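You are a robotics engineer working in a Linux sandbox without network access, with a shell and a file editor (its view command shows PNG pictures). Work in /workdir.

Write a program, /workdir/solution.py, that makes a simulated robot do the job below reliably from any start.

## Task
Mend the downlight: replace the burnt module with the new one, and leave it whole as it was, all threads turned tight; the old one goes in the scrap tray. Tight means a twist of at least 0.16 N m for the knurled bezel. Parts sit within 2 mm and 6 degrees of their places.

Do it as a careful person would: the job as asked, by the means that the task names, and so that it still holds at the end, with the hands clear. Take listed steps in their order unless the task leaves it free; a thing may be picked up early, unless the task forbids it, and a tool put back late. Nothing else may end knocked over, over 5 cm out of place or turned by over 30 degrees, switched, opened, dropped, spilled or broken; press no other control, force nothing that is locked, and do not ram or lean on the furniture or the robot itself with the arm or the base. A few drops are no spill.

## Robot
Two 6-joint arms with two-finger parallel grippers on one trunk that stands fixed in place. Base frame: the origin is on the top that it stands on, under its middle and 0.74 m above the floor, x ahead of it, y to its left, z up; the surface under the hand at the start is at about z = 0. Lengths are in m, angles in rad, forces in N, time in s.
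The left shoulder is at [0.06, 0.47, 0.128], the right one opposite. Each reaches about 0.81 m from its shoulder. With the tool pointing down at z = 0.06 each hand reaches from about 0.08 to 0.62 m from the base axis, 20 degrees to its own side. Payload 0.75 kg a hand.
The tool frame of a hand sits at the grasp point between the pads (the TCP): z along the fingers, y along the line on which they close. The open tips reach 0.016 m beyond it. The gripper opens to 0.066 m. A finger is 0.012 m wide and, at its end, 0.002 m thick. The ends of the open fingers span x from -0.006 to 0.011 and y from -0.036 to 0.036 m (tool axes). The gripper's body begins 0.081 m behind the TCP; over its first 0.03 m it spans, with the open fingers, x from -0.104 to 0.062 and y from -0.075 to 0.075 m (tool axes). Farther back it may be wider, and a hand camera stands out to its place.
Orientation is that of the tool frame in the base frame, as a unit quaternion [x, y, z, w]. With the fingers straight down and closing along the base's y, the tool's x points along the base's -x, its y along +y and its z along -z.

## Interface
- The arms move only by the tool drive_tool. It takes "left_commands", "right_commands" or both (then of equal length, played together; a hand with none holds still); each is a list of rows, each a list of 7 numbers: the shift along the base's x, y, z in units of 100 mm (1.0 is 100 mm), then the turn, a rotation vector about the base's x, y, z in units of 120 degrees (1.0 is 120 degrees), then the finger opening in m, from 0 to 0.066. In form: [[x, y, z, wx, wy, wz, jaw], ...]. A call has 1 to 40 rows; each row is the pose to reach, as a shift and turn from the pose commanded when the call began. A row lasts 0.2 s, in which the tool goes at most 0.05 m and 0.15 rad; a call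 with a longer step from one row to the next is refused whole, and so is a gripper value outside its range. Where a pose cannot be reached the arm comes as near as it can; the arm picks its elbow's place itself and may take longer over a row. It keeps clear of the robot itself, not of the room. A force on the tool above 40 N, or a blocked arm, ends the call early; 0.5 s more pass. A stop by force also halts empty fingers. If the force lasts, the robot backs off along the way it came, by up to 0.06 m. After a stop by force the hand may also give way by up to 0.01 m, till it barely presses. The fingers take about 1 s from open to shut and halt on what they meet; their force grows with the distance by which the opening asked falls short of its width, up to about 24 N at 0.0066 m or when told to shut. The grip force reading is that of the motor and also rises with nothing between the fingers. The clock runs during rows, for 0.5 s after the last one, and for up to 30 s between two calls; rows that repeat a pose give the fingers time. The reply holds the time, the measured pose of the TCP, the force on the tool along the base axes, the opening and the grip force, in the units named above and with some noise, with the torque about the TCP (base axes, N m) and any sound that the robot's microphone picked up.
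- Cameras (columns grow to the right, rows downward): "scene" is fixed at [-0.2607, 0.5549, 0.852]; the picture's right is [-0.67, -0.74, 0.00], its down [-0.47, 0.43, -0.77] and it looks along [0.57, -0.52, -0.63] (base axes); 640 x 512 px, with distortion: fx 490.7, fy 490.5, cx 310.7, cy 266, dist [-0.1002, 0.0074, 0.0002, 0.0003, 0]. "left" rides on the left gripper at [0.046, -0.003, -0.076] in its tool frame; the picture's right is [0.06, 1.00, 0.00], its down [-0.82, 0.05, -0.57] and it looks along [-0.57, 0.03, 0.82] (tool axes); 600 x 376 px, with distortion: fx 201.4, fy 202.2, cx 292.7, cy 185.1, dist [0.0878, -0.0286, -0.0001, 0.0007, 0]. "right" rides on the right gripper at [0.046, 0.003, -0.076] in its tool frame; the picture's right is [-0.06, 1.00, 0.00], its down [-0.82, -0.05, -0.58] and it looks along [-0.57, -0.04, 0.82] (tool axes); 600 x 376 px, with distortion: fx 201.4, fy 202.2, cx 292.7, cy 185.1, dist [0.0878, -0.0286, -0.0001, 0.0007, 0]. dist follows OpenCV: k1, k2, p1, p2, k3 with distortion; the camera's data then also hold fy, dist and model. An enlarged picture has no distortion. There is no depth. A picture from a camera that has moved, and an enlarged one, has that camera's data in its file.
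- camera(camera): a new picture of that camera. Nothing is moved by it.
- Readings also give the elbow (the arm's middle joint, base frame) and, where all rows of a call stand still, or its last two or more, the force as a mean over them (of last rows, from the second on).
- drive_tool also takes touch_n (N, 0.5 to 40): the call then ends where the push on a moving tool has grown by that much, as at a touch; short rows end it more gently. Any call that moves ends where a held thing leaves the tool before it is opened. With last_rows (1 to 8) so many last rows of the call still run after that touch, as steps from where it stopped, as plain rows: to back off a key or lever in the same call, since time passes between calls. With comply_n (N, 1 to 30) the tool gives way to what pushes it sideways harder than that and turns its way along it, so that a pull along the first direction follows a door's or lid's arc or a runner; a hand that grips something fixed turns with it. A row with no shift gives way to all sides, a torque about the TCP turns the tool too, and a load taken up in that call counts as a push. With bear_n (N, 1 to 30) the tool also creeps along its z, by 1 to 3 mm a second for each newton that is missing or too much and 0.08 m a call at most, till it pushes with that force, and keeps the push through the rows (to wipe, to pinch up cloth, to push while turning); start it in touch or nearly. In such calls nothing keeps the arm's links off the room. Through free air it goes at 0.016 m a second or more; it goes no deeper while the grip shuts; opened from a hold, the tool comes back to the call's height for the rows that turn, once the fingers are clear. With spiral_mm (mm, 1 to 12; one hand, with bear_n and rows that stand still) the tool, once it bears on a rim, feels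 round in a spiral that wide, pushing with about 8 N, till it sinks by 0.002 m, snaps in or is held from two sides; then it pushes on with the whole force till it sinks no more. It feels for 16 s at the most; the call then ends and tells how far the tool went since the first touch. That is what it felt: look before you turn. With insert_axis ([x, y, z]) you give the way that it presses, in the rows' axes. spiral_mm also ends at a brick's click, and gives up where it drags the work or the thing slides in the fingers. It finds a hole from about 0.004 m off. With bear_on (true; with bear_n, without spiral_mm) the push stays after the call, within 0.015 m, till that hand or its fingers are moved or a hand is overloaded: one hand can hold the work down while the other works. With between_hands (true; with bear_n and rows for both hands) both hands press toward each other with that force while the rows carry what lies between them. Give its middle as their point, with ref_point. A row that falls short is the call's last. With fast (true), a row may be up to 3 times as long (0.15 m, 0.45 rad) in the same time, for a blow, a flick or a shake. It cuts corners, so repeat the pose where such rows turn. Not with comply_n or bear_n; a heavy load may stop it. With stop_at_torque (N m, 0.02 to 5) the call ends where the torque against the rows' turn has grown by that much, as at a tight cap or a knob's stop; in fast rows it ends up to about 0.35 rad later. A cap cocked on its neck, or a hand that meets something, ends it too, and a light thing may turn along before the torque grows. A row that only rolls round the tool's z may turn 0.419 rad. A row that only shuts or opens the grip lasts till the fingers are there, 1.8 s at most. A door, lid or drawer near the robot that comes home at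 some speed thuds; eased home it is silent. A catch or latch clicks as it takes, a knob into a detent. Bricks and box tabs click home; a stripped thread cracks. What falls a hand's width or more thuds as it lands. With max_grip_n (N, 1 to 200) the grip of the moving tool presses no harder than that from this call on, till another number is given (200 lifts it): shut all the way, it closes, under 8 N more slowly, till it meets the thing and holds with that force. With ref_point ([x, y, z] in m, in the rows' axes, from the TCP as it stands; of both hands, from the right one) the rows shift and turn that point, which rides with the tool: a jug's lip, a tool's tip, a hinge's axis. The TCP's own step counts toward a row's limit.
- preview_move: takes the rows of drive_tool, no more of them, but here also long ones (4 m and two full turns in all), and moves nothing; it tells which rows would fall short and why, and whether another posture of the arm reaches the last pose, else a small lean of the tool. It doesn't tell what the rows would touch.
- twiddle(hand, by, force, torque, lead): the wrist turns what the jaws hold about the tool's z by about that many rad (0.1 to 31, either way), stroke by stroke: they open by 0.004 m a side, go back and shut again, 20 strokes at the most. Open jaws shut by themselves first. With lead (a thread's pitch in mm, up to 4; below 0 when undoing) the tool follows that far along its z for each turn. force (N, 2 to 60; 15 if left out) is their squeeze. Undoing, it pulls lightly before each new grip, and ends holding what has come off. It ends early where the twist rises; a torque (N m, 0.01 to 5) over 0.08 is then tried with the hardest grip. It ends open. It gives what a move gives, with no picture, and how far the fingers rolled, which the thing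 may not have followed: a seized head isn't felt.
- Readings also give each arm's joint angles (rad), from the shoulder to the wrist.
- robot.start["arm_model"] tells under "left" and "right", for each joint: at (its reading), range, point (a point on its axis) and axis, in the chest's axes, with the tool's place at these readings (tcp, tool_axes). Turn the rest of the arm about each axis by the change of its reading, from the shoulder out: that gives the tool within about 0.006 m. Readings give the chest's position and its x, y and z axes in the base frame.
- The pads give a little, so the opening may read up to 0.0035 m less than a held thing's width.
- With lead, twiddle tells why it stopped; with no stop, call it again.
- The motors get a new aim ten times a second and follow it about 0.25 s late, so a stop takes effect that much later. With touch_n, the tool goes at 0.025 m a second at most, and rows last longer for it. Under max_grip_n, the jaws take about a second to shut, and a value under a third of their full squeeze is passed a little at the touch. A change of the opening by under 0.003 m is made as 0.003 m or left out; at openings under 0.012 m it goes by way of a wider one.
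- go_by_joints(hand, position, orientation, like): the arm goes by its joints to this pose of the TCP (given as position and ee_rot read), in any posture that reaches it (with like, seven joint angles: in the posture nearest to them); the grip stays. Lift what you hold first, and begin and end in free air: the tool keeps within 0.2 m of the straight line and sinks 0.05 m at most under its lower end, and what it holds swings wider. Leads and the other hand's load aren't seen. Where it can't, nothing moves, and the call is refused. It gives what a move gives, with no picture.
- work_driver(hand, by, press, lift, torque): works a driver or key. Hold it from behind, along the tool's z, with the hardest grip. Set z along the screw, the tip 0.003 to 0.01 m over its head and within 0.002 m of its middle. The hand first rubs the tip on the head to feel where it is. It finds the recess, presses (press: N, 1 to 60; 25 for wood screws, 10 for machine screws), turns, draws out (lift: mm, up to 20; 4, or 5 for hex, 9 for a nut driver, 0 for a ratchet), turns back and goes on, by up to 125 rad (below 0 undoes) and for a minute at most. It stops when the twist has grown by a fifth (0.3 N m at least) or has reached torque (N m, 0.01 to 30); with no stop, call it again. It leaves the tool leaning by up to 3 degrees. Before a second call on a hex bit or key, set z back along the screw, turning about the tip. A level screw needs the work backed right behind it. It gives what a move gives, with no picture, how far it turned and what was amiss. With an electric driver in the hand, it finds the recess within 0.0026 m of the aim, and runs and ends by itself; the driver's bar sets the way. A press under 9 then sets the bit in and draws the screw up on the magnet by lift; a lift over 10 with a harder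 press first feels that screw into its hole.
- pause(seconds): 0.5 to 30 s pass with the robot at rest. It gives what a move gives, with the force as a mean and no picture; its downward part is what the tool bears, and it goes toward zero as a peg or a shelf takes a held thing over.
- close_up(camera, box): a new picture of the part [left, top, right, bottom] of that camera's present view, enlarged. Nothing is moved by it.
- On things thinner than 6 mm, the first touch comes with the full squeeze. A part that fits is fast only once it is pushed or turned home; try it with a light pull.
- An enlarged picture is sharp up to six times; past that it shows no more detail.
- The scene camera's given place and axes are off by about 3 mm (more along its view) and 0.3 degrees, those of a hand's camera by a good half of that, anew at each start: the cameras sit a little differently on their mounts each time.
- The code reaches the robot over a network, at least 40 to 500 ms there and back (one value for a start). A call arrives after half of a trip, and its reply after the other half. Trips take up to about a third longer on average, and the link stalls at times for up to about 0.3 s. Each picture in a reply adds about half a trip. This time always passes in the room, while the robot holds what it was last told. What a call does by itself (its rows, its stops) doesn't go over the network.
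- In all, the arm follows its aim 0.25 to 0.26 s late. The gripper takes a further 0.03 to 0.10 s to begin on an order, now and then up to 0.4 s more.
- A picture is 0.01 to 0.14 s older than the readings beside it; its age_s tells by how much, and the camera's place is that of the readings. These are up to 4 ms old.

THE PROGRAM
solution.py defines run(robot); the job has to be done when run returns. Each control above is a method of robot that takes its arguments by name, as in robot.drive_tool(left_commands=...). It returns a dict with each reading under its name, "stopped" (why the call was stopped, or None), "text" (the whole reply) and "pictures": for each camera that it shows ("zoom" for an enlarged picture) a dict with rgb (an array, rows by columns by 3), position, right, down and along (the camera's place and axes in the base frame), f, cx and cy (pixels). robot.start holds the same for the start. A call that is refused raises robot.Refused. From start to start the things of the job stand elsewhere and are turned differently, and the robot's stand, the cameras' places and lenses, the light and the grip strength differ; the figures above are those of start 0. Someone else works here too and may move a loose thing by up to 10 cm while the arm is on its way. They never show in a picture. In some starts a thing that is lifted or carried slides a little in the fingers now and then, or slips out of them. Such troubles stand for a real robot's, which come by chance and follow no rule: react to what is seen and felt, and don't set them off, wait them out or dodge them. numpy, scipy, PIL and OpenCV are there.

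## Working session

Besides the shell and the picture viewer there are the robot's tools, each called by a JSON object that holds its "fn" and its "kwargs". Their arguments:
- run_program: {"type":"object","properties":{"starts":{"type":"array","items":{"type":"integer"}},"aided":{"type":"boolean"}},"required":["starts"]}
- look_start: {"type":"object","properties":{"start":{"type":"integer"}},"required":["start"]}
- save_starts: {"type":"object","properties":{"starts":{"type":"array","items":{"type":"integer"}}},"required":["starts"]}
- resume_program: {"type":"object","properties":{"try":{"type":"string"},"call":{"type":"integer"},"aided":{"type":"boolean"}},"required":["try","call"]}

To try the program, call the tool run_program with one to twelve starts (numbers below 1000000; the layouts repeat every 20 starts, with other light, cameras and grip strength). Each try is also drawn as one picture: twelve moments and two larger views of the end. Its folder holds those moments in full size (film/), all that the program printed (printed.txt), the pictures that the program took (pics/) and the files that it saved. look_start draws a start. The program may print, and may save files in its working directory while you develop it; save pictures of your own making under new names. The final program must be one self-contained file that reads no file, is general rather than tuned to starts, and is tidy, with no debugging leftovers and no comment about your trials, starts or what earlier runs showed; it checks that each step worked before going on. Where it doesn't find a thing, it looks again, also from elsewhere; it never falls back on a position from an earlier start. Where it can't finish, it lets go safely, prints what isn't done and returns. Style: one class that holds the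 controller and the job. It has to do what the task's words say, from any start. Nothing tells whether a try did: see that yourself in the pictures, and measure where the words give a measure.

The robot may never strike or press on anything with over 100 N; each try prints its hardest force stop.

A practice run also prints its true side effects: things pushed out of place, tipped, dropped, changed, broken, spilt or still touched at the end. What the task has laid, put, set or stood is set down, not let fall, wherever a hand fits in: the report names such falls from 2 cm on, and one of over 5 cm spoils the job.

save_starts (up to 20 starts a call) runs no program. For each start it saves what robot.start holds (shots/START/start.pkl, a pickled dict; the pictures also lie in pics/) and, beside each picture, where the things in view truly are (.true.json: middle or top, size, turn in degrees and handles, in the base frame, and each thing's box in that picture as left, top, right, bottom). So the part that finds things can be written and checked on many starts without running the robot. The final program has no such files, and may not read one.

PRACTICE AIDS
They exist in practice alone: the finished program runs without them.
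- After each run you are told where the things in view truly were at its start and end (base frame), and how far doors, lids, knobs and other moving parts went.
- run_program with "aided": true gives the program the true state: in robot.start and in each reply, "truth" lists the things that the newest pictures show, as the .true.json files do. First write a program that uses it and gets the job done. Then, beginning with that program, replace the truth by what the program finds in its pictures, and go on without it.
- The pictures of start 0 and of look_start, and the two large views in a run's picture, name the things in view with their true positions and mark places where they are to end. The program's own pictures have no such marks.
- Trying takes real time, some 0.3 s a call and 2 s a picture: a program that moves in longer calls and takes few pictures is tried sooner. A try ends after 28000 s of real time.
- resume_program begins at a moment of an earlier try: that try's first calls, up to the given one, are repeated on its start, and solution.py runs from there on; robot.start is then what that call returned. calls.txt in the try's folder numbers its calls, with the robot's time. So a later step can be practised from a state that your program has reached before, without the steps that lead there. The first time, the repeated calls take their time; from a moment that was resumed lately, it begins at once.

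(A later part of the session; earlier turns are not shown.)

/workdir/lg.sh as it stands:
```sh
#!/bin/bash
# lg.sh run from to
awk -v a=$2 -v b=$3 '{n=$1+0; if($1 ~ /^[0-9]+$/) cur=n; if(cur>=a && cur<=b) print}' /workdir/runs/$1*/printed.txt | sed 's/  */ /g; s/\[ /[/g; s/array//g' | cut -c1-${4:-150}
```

```bash
cd /workdir; grep -n "MARK\|Trying" runs/025_start21/printed.txt | tr '\n' ';'; ./lg.sh 025_start21 20 135 130
```

```text
10:  6     6 MARK s1 call 6;26: 21    42 MARK s2 call 21;85: 67   116 MARK s3 call 67;135:106   149 MARK s4 call 106;171:131   171 MARK s5 call 131;254:190   234 MARK s6 call 190;333:247   296 MARK s7 call 247;377:276   321 MARK s8 call 276;438:322   360 MARK s9 call 322;502:370   438 MARK s10 call 370;508:372   442 MARK s11 call 372; 20 42 travel err [0.2 -3.6 -1.7] r [0.2 -3.7 123.3] tilt [-0.1 -0.8] q6 -0.04 F [1.6, 1.0, 0.0] M [0.03, 0.0, 0.04] w 0.066
 21 42 correct True share 0.95 n 270 [-0.24 0.03 1.48 0.58 -0.25 -0.89]
 21 42 MARK s2 call 21
 21 42 UNSCREW
 21 42 CLASP right 0.0485 2.8
 22 43 travel err [2. 0.1 2.9] r [2.1 0.2 118.4] tilt [0.5 0.5] q6 -0.04 F [0.5, 0.7, 1.9] M [-0.07, -0.02, -0.01] w 0.066
 23 45 roll 2.84 r [1.1 0.4 116.6] tilt [0.2 0.4] q6 2.79 F [-0.7, 0.1, 0.5] M [0.01, -0.02, 0.02] w 0.066
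 24 46 travel err [0.5 -0.3 2.8] r [0.6 -0.3 108.3] tilt [0.4 -0. ] q6 2.77 F [0.6, -1.1, 0.2] M [-0.02, 0.03, -0.04] w 0.066
 24 46 CREEP right 0.007
 25 47 . -7.0 r [0.9 0.3 100.8] tilt [0.4 -0. ] q6 2.76 F [0.3, -0.8, 1.5] M [-0.03, 0.05, -0.06] w 0.066
 26 47 . -7.0 r [0.7 0.1 93.9] tilt [0.5 0. ] q6 2.76 F [-0.2, 0.9, 1.7] M [-0.01, 0.03, -0.04] w 0.066
 27 48 . -7.0 r [-0.8 0.1 86.4] tilt [0.4 -0.1] q6 2.76 F [-0.3, 0.3, 0.9] M [-0.02, 0.04, -0.03] w 0.066
 28 49 . -7.0 r [-0.3 0.9 80. ] tilt [0.4 -0. ] q6 2.76 F [0.5, 0.4, 1.6] M [-0.02, 0.04, -0.1] w 0.066
 29 50 . -4.5 r [0.3 0.1 75.1] tilt [0.4 -0. ] q6 2.76 F [0.3, 0.8, 1.2] M [-0.02, 0.04, -0.06] w 0.066
 29 50 SETTLE right 0.001
 30 52 grip r [0.8 -0.6 74.7] tilt [0.2 0.1] q6 2.75 F [-0.1, 0.2, 3.7] M [-0.01, -0.1, -0.02] w 0.0561
 31 58 roll -5.60 r [0.7 -0.3 75.4] tilt [0.2 0.4] q6 -2.83 F [-0.9, -0.1, 6.8] M [0.28, 0.19, -0.07] w 0.0561
 32 59 grip r [1.1 -0.8 74.3] tilt [0.1 0.3] q6 -2.84 F [-0.1, 0.5, 1.8] M [-0.08, 0.04, -0.05] w 0.066
 33 61 roll 2.84 r [0.3 -2. 71.4] tilt [-0.2 -0.1] q6 -0.01 F [0.9, 0.6, 0.9] M [-0.02, 0.05, 0.03] w 0.066
 34 61 inspect bezel share 0.72 n 173 at [0.63 0.29 49.97] tilt [0.15 -0.1 ] yaw 90.1 d [0.63 0.29 0.47]
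 34 61 CLASP right 0.04997180597289088 2.8
 35 64 roll 2.81 r [-0.4 -3.1 71.1] tilt [-0.4 -0.4] q6 2.79 F [0.0, -0.5, 0.6] M [0.02, -0.02, 0.0] w 0.066
 35 64 SETTLE right 0.001
 36 64 . 3.5 r [0.1 0.2 75.8] tilt [-0.2 -0.3] q6 2.80 F [-2.4, -2.6, -0.4] M [0.04, -0.01, 0.02] w 0.066
 37 65 . 0.0 r [1. 1.1 75.8] tilt [-0. -0.] q6 2.79 F [0.7, 0.1, 0.0] M [0.0, -0.01, -0.04] w 0.066
 38 66 . 0.0 r [0.1 -0.3 75.8] tilt [-0.4 -0.4] q6 2.77 F [1.7, 2.2, 0.5] M [0.07, -0.01, -0.06] w 0.066
 39 68 grip r [0.9 -0.8 75.8] tilt [-0.3 -0.3] q6 2.77 F [1.9, 2.7, -0.2] M [-0.06, 0.05, -0.08] w 0.0553
 40 74 roll -5.60 r [0.4 -0.6 77. ] tilt [-0. -0.2] q6 -2.82 F [1.6, -0.3, 0.7] M [0.16, -0.11, -0.1] w 0.0553
 41 75 grip r [-0.3 -1.5 77.1] tilt [-0.2 -0.5] q6 -2.83 F [-0.4, -0.1, -0.5] M [0.04, -0.01, -0.06] w 0.066
 42 78 roll 2.83 r [-0.5 0. 76.8] tilt [-0.2 0.1] q6 -0.02 F [1.5, 1.0, 0.3] M [-0.03, 0.03, 0.03] w 0.066
 43 78 inspect bezel share 0.78 n 186 at [0.43 0.03 51.19] tilt [0.2 0.02] yaw 90.1 d [0.43 0.03 0.22]
 43 78 CLASP right 0.05118860557700495 2.8
 44 80 roll 2.82 r [-1.3 -0.9 76.2] tilt [-0.4 -0.3] q6 2.79 F [1.1, 2.1, 0.0] M [0.0, 0.05, 0.04] w 0.066
 44 80 SETTLE right 0.001
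 45 81 . 1.2 r [1. 1.4 78.7] tilt [-0.2 -0. ] q6 2.79 F [-1.9, -1.3, -0.8] M [0.01, 0.05, -0.05] w 0.066
 46 82 . -0.0 r [0.7 -0.5 76.5] tilt [-0.2 -0.2] q6 2.78 F [1.5, 3.4, 0.1] M [0.02, 0.0, -0.03] w 0.066
 47 83 . 1.0 r [0.3 -0.9 77.8] tilt [-0.2 -0.2] q6 2.77 F [2.6, 3.4, -1.7] M [-0.03, 0.03, -0.01] w 0.066
 48 85 grip r [0.5 -1.2 77.9] tilt [-0.1 -0.1] q6 2.77 F [3.5, 4.1, -1.5] M [-0.05, -0.15, -0.05] w 0.0554
 49 91 roll -5.60 r [0. -0.7 78.8] tilt [-0.1 -0. ] q6 -2.82 F [4.1, 3.1, -0.5] M [0.17, 0.1, -0.05] w 0.0553
 50 92 grip r [-0.5 -1.2 78.8] tilt [-0.2 -0. ] q6 -2.83 F [1.4, 2.7, -0.7] M [0.04, -0.01, -0.03] w 0.066
 51 94 roll 2.83 r [-0.3 -0.9 78.8] tilt [-0.1 0.1] q6 -0.02 F [2.5, 3.1, -1.0] M [-0.06, -0.01, 0.08] w 0.066
 52 94 inspect bezel share 0.72 n 174 at [0.5 0.18 52.56] tilt [0.18 -0.03] yaw 90.1 d [0.5 0.18 0.37]
 52 94 CLASP right 0.05255736725134488 2.8
 53 97 roll 2.81 r [-0.3 -1.6 78.8] tilt [-0.1 -0.2] q6 2.80 F [1.5, 1.9, -0.2] M [0.01, 0.02, 0.04] w 0.066
 53 97 SETTLE right 0.001
 54 98 . 0.0 r [0.8 -0.8 79. ] tilt [0.1 -0.1] q6 2.80 F [-1.7, -2.2, -0.9] M [0.02, 0.01, -0.03] w 0.066
 55 98 . 0.0 r [1. 0.2 80.9] tilt [0.3 0.1] q6 2.79 F [-2.2, -3.0, -0.2] M [-0.01, 0.0, -0.04] w 0.066
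 56 99 . -0.0 r [-0.9 0.2 80.4] tilt [-0.3 0.1] q6 2.77 F [2.0, 2.8, 0.7] M [0.02, -0.01, -0.06] w 0.066
 57 101 grip r [0.4 -1.3 79.4] tilt [-0.1 0.1] q6 2.77 F [2.8, 2.2, -0.3] M [-0.03, 0.02, -0.01] w 0.0559
 58 107 roll -5.60 r [-0.1 -0.8 80.1] tilt [-0.2 0.2] q6 -2.83 F [2.6, 1.1, 0.3] M [0.04, -0.08, -0.06] w 0.0559
 59 108 grip r [-0.2 -1. 80.1] tilt [-0.1 0.1] q6 -2.83 F [1.1, 1.5, 0.5] M [-0.01, 0.0, -0.05] w 0.0659
 60 110 roll 2.83 r [-1.2 -1.1 80.1] tilt [-0.3 0.1] q6 -0.02 F [1.1, 1.1, -0.8] M [0.05, -0.01, 0.01] w 0.0659
 61 110 inspect bezel share 0.76 n 183 at [0.03 -0.04 53.2 ] tilt [0.22 0.04] yaw 90.1 d [0.03 -0.04 -0.36]
 61 110 LET_GO right
 61 110 CREEP right 0.008
 62 111 . 8.0 r [-1.2 -1.3 88.5] tilt [-0.8 -0.5] q6 -0.01 F [-1.2, -0.2, -1.7] M [0.04, 0.02, -0.02] w 0.0659
 63 112 . 8.0 r [-3.6 1.3 94.1] tilt [-0.5 -0.2] q6 -0.00 F [-0.7, 0.1, -1.8] M [0.0, -0.04, 0.03] w 0.0659
 64 113 . 8.0 r [-1.5 -0.2 102.2] tilt [-0.6 -0.3] q6 -0.01 F [0.5, -0.2, -1.7] M [0.04, -0.02, -0.07] w 0.0659
 65 114 . 8.0 r [-1.2 -0.5 110.5] tilt [-0.5 -0.2] q6 -0.01 F [0.7, 0.3, -2.7] M [0.01, -0.05, -0.02] w 0.0659
 66 115 . 1.8 r [-1.3 -0.4 112. ] tilt [-0.6 -0.3] q6 -0.01 F [-0.2, 0.6, -1.0] M [-0.01, -0.06, -0.02] w 0.0659
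 67 116 travel err [-0.2 -0.3 0.3] r [-1.6 -0.8 128.3] tilt [-0.5 -0.2] q6 -0.01 F [0.1, -0.3, -1.8] M [0.04, -0.03, 0.01] w 0.065
 67 116 MARK s3 call 67
 67 116 BRING bezel bench
 67 116 REST left
 67 116 TAKE_FROM_LAMP right bezel
 68 117 travel err [-1.1 -0.1 1.1] r [-1.1 -0.1 127.6] tilt [9.8 10. ] q6 -0.04 F [3.5, 2.7, 0.7] M [0.04, 0.04, -0.04] w 0.0659
 69 117 inspect bezel share 0.78 n 186 at [-0.69 -0.36 53.17] tilt [0.15 0.07] yaw 89.9 d [-0.69 -0.36 0.17]
 69 117 GRASP right bezel 0.7914391551067281
 70 118 travel err [1.6 -1. 0.8] r [1.1 -1.3 117.5] tilt [10.2 10.1] q6 -0.04 F [0.3, 0.4, 1.1] M [-0.04, 0.03, -0.03] w 0.0659
 70 118 CREEP right 0.007
 71 119 . -7.0 r [-0.6 -0.2 110.4] tilt [10.2 10.2] q6 -0.04 F [-0.9, -0.1, 0.5] M [-0.02, 0.03, 0.03] w 0.0659
 72 119 . -7.0 r [-0.6 -0.1 103.7] tilt [10.3 10.3] q6 -0.04 F [0.6, 0.0, 1.0] M [-0.01, 0.06, 0.06] w 0.0659
 73 120 . -7.0 r [-0.3 0.3 96.8] tilt [10.2 10.3] q6 -0.04 F [0.3, 0.3, 1.9] M [-0.05, 0.03, 0.01] w 0.0659
 74 121 . -7.0 r [-1. -0.5 89.7] tilt [10.2 10.1] q6 -0.03 F [0.4, 0.3, 2.2] M [-0.02, 0.05, -0.05] w 0.0659
 75 122 . -7.0 r [-0.3 -0. 83. ] tilt [10.2 10.1] q6 -0.03 F [0.1, 0.3, 0.7] M [0.0, 0.0, -0.01] w 0.0659
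 76 123 . -2.8 r [-0.8 -0.5 79. ] tilt [10.2 10.1] q6 -0.03 F [-0.1, 0.5, 0.4] M [-0.05, 0.04, -0.04] w 0.0659
 76 123 SETTLE right 0.001
 77 124 grip r [-0.1 -1.5 79. ] tilt [10.2 10.1] q6 -0.04 F [-0.3, -0.4, 2.9] M [0.06, -0.04, -0.06] w 0.056
 77 124 CREEP right 
 78 125 . 4.0 r [-1.3 -0.9 56.3] tilt [0.7 0.6] q6 -0.04 F [-1.0, -0.7, -1.8] M [0.07, -0.05, 0.02] w 0.056
 79 126 . 4.0 r [-1.5 -0.8 59.2] tilt [1.1 0.9] q6 -0.04 F [-0.8, -0.4, -1.2] M [-0.01, 0.0, -0.04] w 0.056
 80 127 . 4.0 r [-0.2 0.3 62. ] tilt [0.5 0.2] q6 -0.04 F [1.4, 2.9, -2.0] M [-0.06, 0.06, -0.04] w 0.056
 81 127 . 4.0 r [-1.5 -1.5 64.4] tilt [0.8 0.6] q6 -0.04 F [-0.9, 0.5, -1.8] M [-0.01, -0.06, -0.06] w 0.056
 82 128 . 4.0 r [-0.8 -1. 68.4] tilt [0.5 0.2] q6 -0.04 F [2.2, 2.1, -1.6] M [-0.03, 0.05, 0.04] w 0.056
 83 129 . 4.0 r [0.1 0.2 73.2] tilt [0.5 0.2] q6 -0.04 F [-0.3, -1.9, -2.5] M [0.03, -0.03, 0.03] w 0.056
 84 130 . 4.0 r [-0.5 -0.5 77.2] tilt [0.7 0.5] q6 -0.04 F [0.4, -0.7, -3.1] M [0.04, -0.04, 0.02] w 0.056
 85 131 . 4.0 r [-0.4 -0.3 82.3] tilt [-0.2 -0.3] q6 -0.04 F [3.6, 2.7, -0.5] M [-0.02, 0.04, 0.01] w 0.056
 86 132 . 4.0 r [-1. -0.8 86. ] tilt [0.1 -0.1] q6 -0.04 F [-0.3, 0.4, -2.6] M [0.05, -0.04, 0.02] w 0.056
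 87 132 . 4.0 r [-1.1 -0.6 89.9] tilt [0.2 0.1] q6 -0.04 F [1.4, -0.6, -2.1] M [0.0, -0.02, 0.02] w 0.056
 88 133 . 4.0 r [-0.9 -0.6 94.7] tilt [0.2 0.1] q6 -0.04 F [0.0, 0.3, -2.4] M [0.06, 0.0, 0.01] w 0.056
 89 134 . 4.0 r [-0.1 0.2 98.7] tilt [0.2 0.1] q6 -0.04 F [1.4, -0.2, -3.1] M [0.07, -0.05, 0.03] w 0.056
 90 135 . 4.0 r [-0.4 -0.2 103.2] tilt [0.2 0.1] q6 -0.04 F [0.4, -0.1, -3.5] M [0.03, -0.02, -0.01] w 0.056
 91 135 SET_DOWN right [250. -110. 0.]
 92 136 travel err [-0.9 -0.6 -0.5] r [-0.7 -1.9 137.6] tilt [0.2 0.1] q6 -0.04 F [1.0, -0.7, -4.0] M [0.05, -0.05, 0.04] w 0.056
 93 138 travel err [1.5 1.6 44.8] r [-121.6 42.7 84.7] tilt [0. -0.2] q6 -0.02 F [0.1, 0.0, 0.8] M [-0.05, 0.06, -0.02] w 0.056
 94 140 travel err [-0.7 0.4 0.7] r [-123.8 41.4 40.6] tilt [-0.2 -0.1] q6 -0.04 F [1.3, 0.1, 0.3] M [-0.05, -0.01, -0.08] w 0.056
 95 140 inspect bezel share 0.72 n 173 at [-123.94 42.59 14.82] tilt [-0.37 -0.11] yaw 106.9 d [0.64 0.16 0.08]
 95 140 CREEP right 
 96 141 . -4.0 r [-124.1 41. 10. ] tilt [-0.3 0. ] q6 -0.04 F [0.3, 0.8, 1.7] M [-0.05, 0.05, -0.03] w 0.056
 97 142 . -4.0 r [-123.5 42. 5.2] tilt [-0.4 -0.1] q6 -0.04 F [-0.1, -0.6, 0.3] M [-0.08, 0.03, -0.03] w 0.056
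 98 142 . -4.0 r [-123.9 41.6 2. ] tilt [-0.4 -0.1] q6 -0.04 F [0.8, 0.3, 0.6] M [-0.04, 0.02, -0.03] w 0.056
 99 143 . -2.0 r [-123.6 42. 0.1] tilt [-0.4 -0.1] q6 -0.04 F [1.4, -0.9, 1.7] M [-0.11, 0.07, -0.02] w 0.056
 99 143 LET_GO right
100 144 grip r [-124.4 41.4 25.3] tilt [7. 12.8] q6 -0.03 F [0.7, 0.3, 0.8] M [-0.02, -0.04, -0.09] w 0.066
100 144 CREEP right 0.008
101 145 . 8.0 r [-125.1 39.8 30.8] tilt [6.3 11.4] q6 -0.04 F [-0.5, 0.5, -1.6] M [0.01, 0.02, -0.03] w 0.066
102 146 . 8.0 r [-124.3 42.5 39.4] tilt [6.7 12.5] q6 -0.04 F [1.0, 2.4, -0.9] M [-0.05, 0.0, -0.03] w 0.066
103 146 . 8.0 r [-125.1 39.9 46.1] tilt [6.7 12.5] q6 -0.05 F [-0.1, 2.2, -1.8] M [0.03, -0.03, 0.0] w 0.066
104 147 . 8.0 r [-124.7 37.7 51.9] tilt [6.8 12.2] q6 -0.04 F [0.9, -0.1, -1.6] M [0.06, -0.03, 0.03] w 0.066
105 148 . 6.0 r [-123.8 40.5 57.9] tilt [7. 12.8] q6 -0.04 F [0.6, 0.2, -2.3] M [-0.03, 0.03, 0.05] w 0.066
106 149 travel err [-1. 0.7 0.1] r [-124.8 41.2 74. ] tilt [7.1 13. ] q6 -0.04 F [-0.2, -0.8, -1.2] M [-0.01, -0.04, 0.02] w 0.066
106 149 MARK s4 call 106
106 149 BRING lens with its reflector bench
106 149 REST left
106 149 TAKE_FROM_LAMP right lens with its reflector
107 151 travel err [1.6 -2.6 -1. ] r [1.6 -2.7 118. ] tilt [9.9 9.5] q6 -0.03 F [-2.4, -2.5, -1.4] M [0.02, -0.01, 0.0] w 0.066
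108 151 inspect lens with its reflector share 0.96 n 308 at [0.33 -0.27 70.96] tilt [0.24 0.2 ] yaw 90.5 d [0.33 -0.27 -0.04]
108 151 GRASP right lens with its reflector 0.7914391551067281
109 152 travel err [-1.3 1.1 0.4] r [-0.9 0.9 109.4] tilt [10. 10.] q6 -0.04 F [0.6, 0.7, 1.0] M [-0.08, 0.04, -0.02] w 0.066
109 152 CREEP right 0.007
110 152 . -7.0 r [0. -0. 102.4] tilt [10. 10.] q6 -0.05 F [0.3, 0.0, 1.4] M [-0.04, 0.05, -0.03] w 0.066
111 153 . -7.0 r [-0.4 -0.4 95.5] tilt [10.2 10.4] q6 -0.05 F [0.6, 0.0, 1.6] M [-0.02, 0.02, 0.04] w 0.066
112 154 . -7.0 r [0.4 -0.2 88.4] tilt [9.8 10.3] q6 -0.05 F [-0.6, -0.2, 1.6] M [-0.07, 0.03, 0.07] w 0.066
113 155 . -6.4 r [1.6 -0.3 82.6] tilt [10. 10.2] q6 -0.04 F [-0.3, -0.2, 1.4] M [-0.01, 0.08, 0.02] w 0.066
113 155 SETTLE right 0.001
114 156 . -0.0 r [0.7 -1. 81.4] tilt [9.8 9.9] q6 -0.03 F [1.4, 1.3, -0.2] M [0.05, 0.0, 0.04] w 0.066
115 157 grip r [-1.1 -2.1 80.8] tilt [9.6 9.6] q6 -0.03 F [0.3, -1.6, 0.2] M [0.06, -0.02, 0.05] w 0.0428
115 157 CREEP right 
116 158 . 4.0 r [0.7 0.3 75.5] tilt [0.6 0.5] q6 -0.03 F [-1.9, -2.1, -1.7] M [0.02, -0.03, 0.03] w 0.0428
117 159 . 4.0 r [0.8 0.4 80.5] tilt [0.9 0.9] q6 -0.03 F [-0.4, -0.7, -1.0] M [0.05, 0.0, 0.02] w 0.0428
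118 159 SET_DOWN right [340. -280. 0.]
119 160 travel err [-0.2 -0. -2.4] r [-0.8 -1.4 98. ] tilt [1.1 1.1] q6 -0.03 F [0.3, -0.2, -3.1] M [0.03, -0.01, -0.03] w 0.0428
120 162 travel err [2.2 0.9 17.5] r [-33.5 -128.6 41.4] tilt [-0.3 -0.4] q6 -0.03 F [2.0, 2.0, -1.7] M [-0.05, 0.02, -0.02] w 0.04
121 163 travel err [-0.8 0.6 -1.1] r [-36.6 -128.9 22.8] tilt [0. -0.1] q6 -0.03 F [0.5, 0.3, 1.6] M [-0.04, 0.02, 0.02] w 0.0428
122 163 inspect lens with its reflector share 0.53 n 168 at [-36.16 -127.53 13.47] tilt [0.79 -0.18] yaw 80.1 d [-1.35 -0.17 0.53]
122 163 CREEP right 
123 164 . -4.0 r [-34.2 -128.1 8.9] tilt [0.5 0.1] q6 -0.03 F [0.4, 1.1, 1.5] M [0.01, 0.07, 0.01] w 0.0428
124 165 . -4.0 r [-32.9 -128.9 4.8] tilt [-0.1 0. ] q6 -0.01 F [0.5, -1.3, 1.0] M [-0.02, 0.02, 0.06] w 0.0428
125 166 . -4.0 r [-34.4 -128.2 1.4] tilt [-0.1 0. ] q6 0.00 F [0.8, -0.8, 1.4] M [-0.02, 0.07, -0.03] w 0.0428
126 167 . -1.4 r [-34.9 -128.3 0.7] tilt [-0.1 0.2] q6 0.01 F [-3.2, -2.3, 5.3] M [-0.02, 0.13, 0.02] w 0.0428
126 167 LET_GO right
127 168 grip r [-35.9 -129.3 8.4] tilt [12.1 7.4] q6 0.00 F [-1.7, -0.9, 1.0] M [0.0, -0.06, -0.01] w 0.0588
127 168 CREEP right 0.008
128 168 . 8.0 r [-35.6 -129. 16.1] tilt [11.1 6.7] q6 0.00 F [-0.1, 0.4, -2.3] M [0.01, -0.05, -0.06] w 0.0588
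129 169 . 8.0 r [-34.9 -128.3 25.1] tilt [12. 7.4] q6 -0.01 F [2.2, 1.0, -0.5] M [-0.02, 0.01, 0.0] w 0.0588
130 170 . 6.2 r [-36.2 -130.2 31.1] tilt [11.6 6.9] q6 -0.01 F [-0.5, 1.2, -2.1] M [0.04, -0.05, -0.03] w 0.0588
131 171 travel err [0.2 -0.9 -0.2] r [-36. -131. 47.] tilt [11.6 6.9] q6 -0.02 F [-0.9, 0.3, -1.3] M [0.02, -0.05, -0.04] w 0.0588
131 171 MARK s5 call 131
131 171 BRING burnt module tray
131 171 REST left
131 171 TAKE_FROM_LAMP right burnt module
132 172 travel err [-0.8 0.1 0.7] r [-36.8 -130.8 72.1] tilt [11.3 7.2] q6 -0.03 F [-0.8, 0.0, -1.8] M [0.03, -0.05, -0.06] w 0.06
133 174 travel err [-1. -1. -4.3] r [-1. -1. 92.7] tilt [9.8 10. ] q6 -0.04 F [-1.8, -1.8, -0.8] M [-0.02, -0.01, -0.05] w 0.0658
134 174 inspect burnt module share 0.95 n 211 at [0.04 -0.26 59.97] tilt [0.14 0.13] yaw 90.1 d [0.04 -0.26 -0.03]
134 174 GRASP right burnt module 0.7914391551067281
135 175 travel err [0.5 -0.7 0.1] r [0.6 -1. 87.1] tilt [10.2 9.8] q6 -0.03 F [-0.5, 0.7, 0.6] M [-0.01, 0.01, 0.0] w 0.0658
135 175 CREEP right 0.007
```

```bash
cd /workdir; ls; wc -l src/*; cat b.sh; cat src/a_geom.py
```

```text
__pycache__
an1.py
an2.py
an20.py
an21.py
an22.py
an23.py
an24.py
an25.py
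an26.py
an27.py
an28.py
an29.py
an3.py
an30.py
an4.py
an5.py
an6.py
an7.py
an8.py
b.sh
ba.py
ba1.py
ba2.py
const0.py
ctl.py
ctl2.py
ctl3.py
e1.py
e10.py
e11.py
e2.py
e3.py
e4.py
e5.py
e6.py
e7.py
e8.py
e9.py
explib.py
head.py
kin.py
lg.sh
lib.py
mine
mont.py
pics
runs
shots
show.py
solution.py
src
src_old1
src_old2
start0
t1.py
t2.py
t3.py
vis.py
  145 src/a_geom.py
  348 src/b_vision.py
  315 src/c_ctl.py
  346 src/d_job.py
   56 src/dev.py
    1 src/mark.py
   21 src/x1.py
   28 src/x2.py
   26 src/x3.py
    8 src/x4.py
   19 src/x5.py
   18 src/x6.py
    4 src/x7.py
 1335 total
#!/bin/bash
cd /workdir/src; cat a_geom.py b_vision.py c_ctl.py $( [ -f d_job.py ] && echo d_job.py ) dev.py "$@" > ../solution.py; python -m py_compile ../solution.py
"""Mend a downlight: swap its burnt module for the new one and screw it together again."""
from functools import partial
from types import SimpleNamespace

import cv2
import numpy as np
from numpy.linalg import inv, norm
from scipy.spatial.transform import Rotation

UP = np.array([0.0, 0.0, 1.0])
DOWN = np.diag([-1.0, 1.0, -1.0, 1.0])
OPEN = 0.066
PADS = np.array([0.0, 0.0, 0.012])  # the place in the tool's frame where parts are held
LEAN = 0.25
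REACH = 0.575  # level, from the shoulder
JOINTS = [0, 1, 3, 4, 5, 6]
PLAY = np.array([5.5, 10.0, 8.5, 2.0, 2.5, 7.0]) / 1e3  # how far each joint trails its aim
ROLL_LIMIT = 2.8
TIGHT_HEIGHT = 0.0485  # of the bezel's foot
TIGHT_TWIST = 0.16

# Spread of the arm's errors: joint offsets, give under gravity, camera mount, foot of the arm.
ARM_ERRORS = np.r_[[0.035] * 6, 0, 0.02, 0.01, 0, 0.01, 0, [0.002] * 3, [0.004] * 3, 0.008, 0.008, 0.004]


# ---------------------------------------------------------------- geometry

def frame(shift=(0, 0, 0), turn=(0, 0, 0)):
    pose = np.eye(4)
    pose[:3, :3] = cv2.Rodrigues(np.array(turn, float))[0]
    pose[:3, 3] = shift
    return pose


def pose_of(position, axes):
    return frame(position, Rotation.from_matrix(np.array(axes, float).T).as_rotvec())


def turn_of(pose):
    return Rotation.from_matrix(pose[:3, :3]).as_rotvec()


def twist_of(pose):
    return np.r_[pose[:3, 3], turn_of(pose)]


def place(pose, points):
    return np.asarray(points, float) @ pose[:3, :3].T + pose[:3, 3]


def shifted(pose, by):
    return frame(by) @ pose


def unit(v):
    return v / (norm(v, axis=-1, keepdims=True) + 1e-12)


def wrap(angle, period=2 * np.pi):
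    return (angle + period / 2) % period - period / 2


def yaw_of(pose):
    return np.arctan2(pose[1, 0], pose[0, 0])


def heading_of(tool):
    """The way a hand faces: at right angles to the line on which it closes."""
    return np.arctan2(-tool[0, 1], tool[1, 1])


def tilt_of(pose):
    return np.arccos(np.clip(pose[2, 2], -1, 1))


def swing(a, b):
    """The shortest turn that takes direction a to direction b."""
    axis = np.cross(a, b)
    return unit(axis) * np.arctan2(norm(axis), a @ b)


def tool_pose(point, heading, lean=0.0):
    """Fingers down with their pads at a point, their tips leaning forward."""
    return frame(point, UP * heading) @ DOWN @ frame(turn=(0, -lean, 0)) @ frame(-PADS)


def on_bench(pose):
    return frame(pose[:3, 3] * (1, 1, 0), UP * yaw_of(pose))


def apart(a, b):
    """The level distance between points."""
    return norm((a - b)[..., :2], axis=-1)


def ramp(x, low, high):
    return np.clip((x - low) / (high - low), 0, 1)


# ---------------------------------------------------------------- kinematics

def forward(arm, q):
    """Tool pose and Jacobian at the joint angles q."""
    pose, axes, points = np.eye(4), [], []
    for axis, point, angle in zip(arm.axes, arm.points, q - arm.zero):
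        axes.append(pose[:3, :3] @ axis)
        points.append(place(pose, point))
        link = frame(turn=axis * angle)
        link[:3, 3] = point - link[:3, :3] @ point
        pose = pose @ link
    pose = pose @ arm.tool
    axes = np.array(axes)
    return pose, np.vstack([np.cross(axes, pose[:3, 3] - points).T, axes.T])


def inverse(arm, goal, q):
    """Joint angles near q for a tool pose, or as close to it as the arm gets."""
    q = np.array(q, float)
    for _ in range(25):
        pose, jac = forward(arm, q)
        error = np.r_[goal[:3, 3] - pose[:3, 3], turn_of(goal @ inv(pose))]
        if np.abs(error).max() < 1e-5:
            break
        step = np.linalg.solve(jac.T @ jac + 1e-5 * np.eye(6), jac.T @ error)
        q += step * min(1, 0.4 / np.abs(step).max())
        q[2] = max(q[2], 0.3)
    return q


def short_steps(arm, start, end):
    """The step between two sets of joint angles, cut into pieces that fit into a row."""
    step = twist_of(inv(forward(arm, start)[0]) @ forward(arm, end)[0])
    turn_limit = 0.41 if np.array_equal(start[:5], end[:5]) else 0.14
    return np.linspace(start, end, int(max(norm(step[:3]) / 0.046, norm(step[3:]) / turn_limit)) + 2)[1:]


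def true_tool(arm, q, errors):
    """Where the tool really is when the joints read q."""
    lever = forward(arm, q)[1][2]
    return shifted(forward(arm, q + errors[:6] + errors[6:12] * lever)[0], errors[18:])


def true_camera(arm, q, errors):
    return true_tool(arm, q, errors) @ frame(errors[12:15], errors[15:18]) @ arm.mount
```

```bash
cd /workdir; cat src/b_vision.py
```

```text
# ---------------------------------------------------------------- pictures

BENCH = np.array([92.0, 134.0, 108.0])  # pictures are balanced so that the bench has this colour


def camera_pose(picture):
    return pose_of(picture["position"], [picture["right"], picture["down"], picture["along"]])


def project(lens, points):
    """Pixels of points given in the camera's frame."""
    depth = np.maximum(points[..., 2], 1e-3)
    x, y = points[..., 0] / depth, points[..., 1] / depth
    if lens.get("dist") is not None:
        r2 = np.minimum(x * x + y * y, 2.5)
        bend = 1 + lens["dist"][0] * r2 + lens["dist"][1] * r2 * r2
        x, y = x * bend, y * bend
    return np.stack([lens["f"] * x + lens["cx"], lens.get("fy", lens["f"]) * y + lens["cy"]], -1)


def make_view(picture, pose):
    """A colour-balanced picture with a soft mask for each colour that matters."""
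    image = cv2.GaussianBlur(np.asarray(picture["rgb"], np.float32), (0, 0), 0.7)
    r, g, b = cv2.split(image)
    bench = (g > 1.2 * r) & (g > 1.1 * b) & (g > 50)
    if bench.mean() > 0.01:
        image *= (BENCH / np.median(image[bench], axis=0)).astype(np.float32)
    r, g, b = cv2.split(image)
    light = (r + g + b) / 3
    scale = light + 15
    green = ramp((g - np.maximum(r, b)) / scale, 0.06, 0.14) * ramp(light, 35, 50)
    blue = ramp((b - np.maximum(r, g)) / scale, 0.15, 0.35) * ramp(b, 40, 60)
    yellow = ramp((np.minimum(r, g) - b) / scale, 0.42, 0.6)
    red = ramp((r - g) / scale, 0.4, 0.7)
    brown = ramp((r - b) / scale, 0.18, 0.3) * (1 - yellow) * (1 - red)
    grey = (1 - green) * (1 - blue) * (1 - yellow) * (1 - red) * (1 - brown)
    masks = dict(green=green, blue=blue, yellow=yellow, red=red, brown=brown, any=np.ones_like(light),
                 dim=ramp(light, 85, 65) * (1 - blue) * (1 - brown) * (1 - red),
                 dark=grey * ramp(light, 75, 55), pale=grey * ramp(light, 55, 75))
    return SimpleNamespace(lens=picture, pose=pose, image=image, light=light, masks=masks)


def mask(view, colours):
    if colours not in view.masks:
        view.masks[colours] = np.minimum(1, sum(view.masks[name] for name in colours.split()))
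    return view.masks[colours]


def sample(image, pixels):
    flat = pixels.reshape(len(pixels), -1, 2).astype(np.float32)
    values = cv2.remap(image, flat[..., 0], flat[..., 1], cv2.INTER_LINEAR, borderMode=cv2.BORDER_CONSTANT)
    return values.reshape(pixels.shape[:-1] + image.shape[2:])


# ---------------------------------------------------------------- outlines
# An outline is a list of edges (points, outward directions, colours inside, colours outside)
# in the thing's own frame, as seen from an eye at some place in that frame.

NEAR, FAR = (0.15, 2), (-2, 0)
SHADES = {"lighter": 1, "darker": -1}


def rim(eye, radius, z, side=(-2, 2), centre=(0, 0), count=90):
    """A level circle; side limits it by the cosine of the angle towards the eye."""
    angle = np.arange(count) * 2 * np.pi / count
    out = np.c_[np.cos(angle), np.sin(angle), 0 * angle]
    points = out * radius + [*centre, z]
    facing = (unit((eye - points)[:, :2]) * out[:, :2]).sum(1)
    keep = (facing > side[0]) & (facing < side[1])
    return points[keep], np.cross(UP, out[keep]), out[keep]


def flanks(eye, radius, low, high):
    """The two sides of an upright cylinder."""
    z = np.arange(low + 0.001, high, 0.0015)
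    spread = np.arccos(min(1, radius / norm(eye[:2])))
    angle = np.repeat(np.arctan2(eye[1], eye[0]) + np.array([-spread, spread]), len(z))
    out = np.c_[np.cos(angle), np.sin(angle), 0 * angle]
    return out * radius + np.outer(np.tile(z, 2), UP), np.tile(UP, (len(out), 1)), out


def stretch(start, end, out):
    count = int(norm(np.subtract(end, start)) / 0.002)
    points = np.linspace(start, end, count + 1)[1:-1]
    return points, np.tile(unit(np.subtract(end, start)), (len(points), 1)), np.tile(out, (len(points), 1))


def join(edges):
    return tuple(np.concatenate(part) for part in zip(*edges))


def block(eye, low, high, rounding):
    """The silhouette of a box with rounded edges."""
    corners, edges = np.array([np.add(low, rounding), np.subtract(high, rounding)]), []
    for axis in range(3):
        a, b = (axis + 1) % 3, (axis + 2) % 3
        for i, j in np.ndindex(2, 2):
            ends, out = corners.copy(), np.zeros(3)
            ends[:, a], ends[:, b], out[a], out[b] = corners[i, a], corners[j, b], 2 * i - 1, 2 * j - 1
            faces = out * (eye - ends[0]) > rounding
            if faces[a] != faces[b]:
                across = unit(np.cross(ends[1] - ends[0], eye - ends[0]))
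                across *= np.sign(across @ out)
                edges.append(stretch(*(ends + rounding * across), across))
    return join(edges)


def behind_cylinder(points, eye, radius, low, high):
    ray = eye - points + 1e-12
    span = np.sort(np.c_[low - points[:, 2], high - points[:, 2]] / ray[:, 2:], 1).clip(0, 1)
    nearest = -(points[:, :2] * ray[:, :2]).sum(1) / (ray[:, :2] ** 2).sum(1)
    nearest = np.clip(nearest, span[:, 0], span[:, 1])
    return (span[:, 1] > span[:, 0]) & (norm(points[:, :2] + nearest[:, None] * ray[:, :2], axis=1) < radius)


def behind_box(points, eye, low, high):
    ray = eye - points + 1e-12
    a, b = (low - points) / ray, (high - points) / ray
    return np.maximum(np.minimum(a, b).max(1), 0) < np.minimum(np.maximum(a, b).min(1), 1)


def without(edge, hidden):
    return tuple(part[~hidden] for part in edge)


def jig_outline(eye):
    """The plate and the two blue blocks that hold the lamp."""
    blocks = [np.array([(-0.0221, a, 0.0063), (0.0221, b, 0.03105)]) for a, b in ((0.027, 0.0502), (-0.0502, -0.027))]
    corners = np.array([(1, 1, 1), (-1, 1, 1), (-1, -1, 1), (1, -1, 1)]) * (0.045, 0.07, 0.0085)
    plate = join([stretch(a, b, unit((a + b) * (1, 1, 0))) for a, b in zip(corners, np.roll(corners, 1, 0))])
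    for low, high in blocks:
        plate = without(plate, behind_box(plate[0], eye, low - 0.002, high + 0.002))
    jaws = join([block(eye, low, high, 0.00225) for low, high in blocks])
    jaws = without(jaws, jaws[0][:, 2] < 0.0115)
    return [(without(edge, behind_cylinder(edge[0], eye, 0.031, 0, 0.105)), inside, outside)
            for edge, inside, outside in ((plate, "pale", "green"), (jaws, "blue", "pale green"))]


def bezel_outline(eye):
    return [(rim(eye, 0.02857, 0.05045, FAR), "dim", "lighter"),
            (flanks(eye, 0.0288, 0.001, 0.049), "dim", "lighter"),
            (rim(eye, 0.0287, 0.0, NEAR), "dim", "lighter"),
            (rim(eye, 0.01903, 0.05155), "any", "any")]


def lens_outline(eye):
    """The lens on its reflector, which mirrors whatever is round it."""
    return [(rim(eye, 0.0225, 0.0248, (-0.6, 0)), "pale", "green dark blue"),
            (rim(eye, 0.0213, 0.026, (-2, -0.8)), "pale", "green dark blue"),
            (rim(eye, 0.0225, 0.018, NEAR), "any", "darker"),
            (rim(eye, 0.0225, 0.0248, NEAR), "any", "any"),
            (rim(eye, 0.0225, 0.0, NEAR), "any", "any"),
            (rim(eye, 0.01636, 0.026), "any", "lighter"),
            (rim(eye, 0.01485, 0.026), "any", "darker")]


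def module_outline(eye, body, emitter, surround):
    return [(rim(eye, 0.0205, 0.011, FAR), body, surround),
            (rim(eye, 0.0085, 0.015), emitter, body),
            (rim(eye, 0.0205, 0.011, NEAR), "any", "darker"),
            (rim(eye, 0.0205, 0.0, NEAR), "any", "any"),
            (flanks(eye, 0.0205, 0, 0.011), "any", "any")]


def burnt_outline(eye):
    return module_outline(eye, "brown", "dark pale", "green dark blue pale red")


def new_outline(eye):
    dots = join([rim(eye, 0.00184, 0.0111, centre=(x, 0), count=16) for x in (-0.016, 0.016)])
    return module_outline(eye, "pale", "yellow", "green dark blue") + [(dots, "yellow brown", "pale")]


def lamp_outline(eye):
    """The jig with the closed lamp in it."""
    lift = UP * TIGHT_HEIGHT
    return jig_outline(eye) + [((edge[0] + lift, *edge[1:]), a, b) for edge, a, b in bezel_outline(eye - lift)[:2]]


# ---------------------------------------------------------------- the things of the job
# Swatches are the colours that a thing shows at points of its own frame, whose origin is at its foot.

def ring(radius, z, count=16):
    return rim(UP, radius, z, count=count)[0]


def patch(xs, ys, z):
    """A grid of points, mirrored into all four quarters."""
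    return np.array([(a * x, b * y, z) for x in xs for y in ys for a in (-1, 1) for b in (-1, 1)])


def border(x, y, z):
    return np.vstack([patch([x], np.linspace(0.1, 0.9, 3) * y, z), patch(np.linspace(0.1, 0.9, 3) * x, [y], z)])


LAMP = SimpleNamespace(name="lamp", radius=0.05, turns=12, sure=0.3, swatches=[
    ("blue", patch([0.005, 0.017], [0.034, 0.044], 0.031)), ("dim", ring(0.024, 0.1)), ("pale", ring(0.008, 0.097)),
    ("pale dark blue", border(0.038, 0.063, 0.008)), ("green", border(0.058, 0.083, 0))])
TRAY = SimpleNamespace(name="scrap tray", radius=0.08, height=0.035, turns=18, sure=0.2, swatches=[
    ("red", border(0.055, 0.07, 0.034), "green", border(0.065, 0.08, 0.034)), ("not green", border(0.055, 0.07, 0.034)),
    ("not green", border(0.044, 0.059, 0)), ("not red", border(0.07, 0.085, 0.034))])

# hold: height of the finger pads on a part; entry and seat: heights of its foot as it meets the lamp and at home.
BEZEL = SimpleNamespace(
    name="bezel", radius=0.0287, height=0.0515, hold=0.027, entry=0.097, seat=0.053, turns=1, sure=0.5,
    outline=bezel_outline,
    swatches=[("dim", ring(0.024, 0.0515)), ("dim", ring(0.024, 0.008)), ("green", ring(0.046, 0.026)),
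              ("green", ring(0.055, 0.026))])
LENS = SimpleNamespace(
    name="lens with its reflector", radius=0.0225, height=0.026, hold=0.011, entry=0.0755, seat=0.071, turns=1,
    sure=0.55, outline=lens_outline,
    swatches=[("pale", ring(0.004, 0.026)), ("pale", ring(0.018, 0.026)), ("green", ring(0.029, 0.023)),
              ("green", ring(0.033, 0.023))])
BURNT = SimpleNamespace(
    name="burnt module", radius=0.0205, height=0.015, hold=0.009, entry=0.068, seat=0.06, turns=1, sure=0.4,
    outline=burnt_outline,
    swatches=[("brown", ring(0.016, 0.011)), ("dark pale", ring(0.004, 0.015)), ("green red", ring(0.032, 0.008))])
NEW = SimpleNamespace(
    name="new module", radius=0.0205, height=0.015, hold=0.009, entry=0.068, seat=0.06, turns=1, sure=0.45,
    outline=new_outline,
    swatches=[("yellow brown", ring(0.004, 0.015)), ("pale", ring(0.016, 0.011)), ("green", ring(0.032, 0.008))])


def grid(xs, ys, step):
    return np.array([(x, y, 0) for x in np.arange(*xs, step) for y in np.arange(*ys, step)])


def coverage(view, spots, colours, points, *more):
    """For each spot, the share of the points round it that show one of the colours (and likewise for more pairs)."""
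    if colours.startswith("not "):
        return 1 - coverage(view, spots, colours[4:], points)
    pairs, shares = [(colours, points), *zip(more[::2], more[1::2])], []
    for part in np.array_split(spots, len(spots) // 30000 + 1):
        shown = [sample(mask(view, colours), project(view.lens, place(inv(view.pose), part[:, None] + points)))
                 for colours, points in pairs]
        shares.append(np.prod(shown, 0).mean(1))
    return np.concatenate(shares)


def search(view, thing):
    """The pose on the bench at which a thing's swatches fit a picture best, and how well they do."""
    best = 0.0, None
    spots = grid((0.0, 0.7), (-0.6, 0.6), min(0.004, thing.radius / 8))
    for yaw in np.arange(thing.turns) * np.pi / thing.turns:
        turn, left, score = frame(turn=UP * yaw), spots, np.ones(len(spots))
        for swatch in thing.swatches:
            if len(left):
                score = score * coverage(view, left, *(x if isinstance(x, str) else place(turn, x) for x in swatch))
                left, score = left[score > 0.05], score[score > 0.05]
        if len(left) and score.max() > best[0]:
            top = score > 0.9 * score.max()
            top &= norm(left - left[score.argmax()], axis=1) < thing.radius / 2
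            best = score.max(), shifted(turn, left[top].mean(0))
    return best


# ---------------------------------------------------------------- fitting

def drawn(view, seen, edge):
    """Those points of an edge that lie in the picture, their pixels and outward directions there."""
    points, along, out = edge
    pixels = project(view.lens, place(seen, points))
    normals = unit(project(view.lens, place(seen, points + 1e-4 * along)) - pixels)[:, ::-1] * (1, -1)
    normals *= np.sign((normals * (project(view.lens, place(seen, points + 1e-4 * out)) - pixels)).sum(1))[:, None]
    keep = ((pixels > 4) & (pixels < np.array(view.light.shape[::-1]) - 5)).all(1)
    return points[keep], pixels[keep], normals[keep]


def belongs(view, inside, outside, inner, outer):
    """How well two sets of pixels show an edge's inside and outside; each is a function that picks from an image."""
    if outside in SHADES:
        return inner(mask(view, inside)) * ramp(SHADES[outside] * (outer(view.light) - inner(view.light)), 0, 8)
    return inner(mask(view, inside)) * outer(mask(view, outside))


def match_edges(view, seen, outline, reach):
    """Look along each outline point's normal for the colour change that belongs there."""
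    found = [(np.zeros((0, 3)), np.zeros((0, 2)), np.zeros((0, 2)), np.zeros(0))]
    steps = np.arange(-reach - 2, reach + 3.0)
    for edge, inside, outside in outline(inv(seen)[:3, 3]):
        points, pixels, normals = drawn(view, seen, edge)
        if not len(points) or (inside == "any" and reach > 6):
            continue
        lines = pixels[:, None] + steps[:, None] * normals[:, None]
        colour = sample(view.image, lines)
        change = norm(colour[:, 2:] - colour[:, :-2], axis=2)
        before, here, after = change[:, :-2], change[:, 1:-1], change[:, 2:]
        fits = belongs(view, inside, outside, partial(sample, pixels=lines[:, :-4]), partial(sample, pixels=lines[:, 4:]))
        weight = fits * ramp(here, 5, 16) * (here >= before) * (here >= after)
        best = np.arange(len(points)), (weight * np.sqrt(here) * np.exp(-0.5 * (steps[2:-2] / reach) ** 2)).argmax(1)
        fine = 0.5 * (before - after)[best] / np.minimum((before + after - 2 * here)[best], -1e-6)
        offset = best[1] - reach + np.clip(fine, -0.5, 0.5)
        found.append((points, pixels + offset[:, None] * normals, normals, weight[best]))
    return join(found)


def slide(view, pose, outline, reach):
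    """Shift a pose across the picture, by up to reach pixels, to where its outline fits best."""
    seen, size = inv(view.pose) @ pose, (2 * reach + 1,) * 2
    votes = np.zeros(size, np.float32)
    for edge, inside, outside in outline(inv(seen)[:3, 3]):
        if outside != "any":
            for _, pixel, normal in zip(*drawn(view, seen, edge)):
                windows = (partial(cv2.getRectSubPix, patchSize=size, center=pixel + k * normal) for k in (-3, 3))
                votes += belongs(view, inside, outside, *windows)
    row, column = np.unravel_index(cv2.GaussianBlur(votes, (0, 0), 1).argmax(), size)
    seen[:2, 3] += (np.array([column, row]) - reach) * seen[2, 3] / view.lens["f"]
    return view.pose @ seen


def fit(view, pose, outline, spread=(0.01,) * 3 + (0.1,) * 3, reaches=(12, 6, 3, 3)):
    """The pose that lays an outline on the picture's edges; spread is how well the guess is known."""
    guess, x, prior = inv(view.pose) @ pose, np.zeros(6), np.array(spread) ** -2.0

    def misfit(x):
        return ((project(view.lens, place(guess @ frame(x[:3], x[3:]), points)) - pixels) * normals).sum(1)

    for reach in reaches:
        points, pixels, normals, weight = match_edges(view, guess @ frame(x[:3], x[3:]), outline, reach)
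        for scale in np.geomspace(reach / 2, max(0.5, reach / 8), 4):
            miss = misfit(x)
            jac = np.stack([(misfit(x + 1e-6 * e) - miss) / 1e-6 for e in np.eye(6)], 1)
            trust = weight / (1 + (miss / scale) ** 2) ** 2 / max(1, scale) ** 2
            certainty = jac.T @ (trust[:, None] * jac) + np.diag(prior)
            x = x - np.linalg.solve(certainty, jac.T @ (trust * miss) + prior * x)
    good = (np.abs(misfit(x)) < 1.2) & (weight > 0.3)
    return SimpleNamespace(pose=view.pose @ guess @ frame(x[:3], x[3:]), spread=inv(certainty),
                           count=good.sum(), share=good.sum() / max(1, len(good)))


def measure(view, guesses, part, reach):
    """Fit a part's outline, starting from each guess and from reach pixels round it; None if it isn't there."""
    best = None
    for pose in guesses:
        for start in (pose, slide(view, pose, part.outline, reach)):
            found = fit(view, start, part.outline, reaches=(10, 5, 3, 3))
            if part is NEW:
                circle = ring(0.016, 0.011, 120)
                dots = coverage(view, place(found.pose, circle), "yellow brown", np.zeros((1, 3)))
                dots = sum(np.roll(dots[:60] + dots[60:], k) * (4 - abs(k)) for k in range(-3, 4))
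                turn = frame(turn=UP * wrap(dots.argmax() * np.pi / 60, np.pi))
                found = fit(view, found.pose @ turn, part.outline, reaches=(4, 3))
            if best is None or found.count > best.count:
                best = found
            if best.share > 0.8 and best.count > 150:
                return best
    return best if best.share > 0.5 and best.count > 100 else None
```

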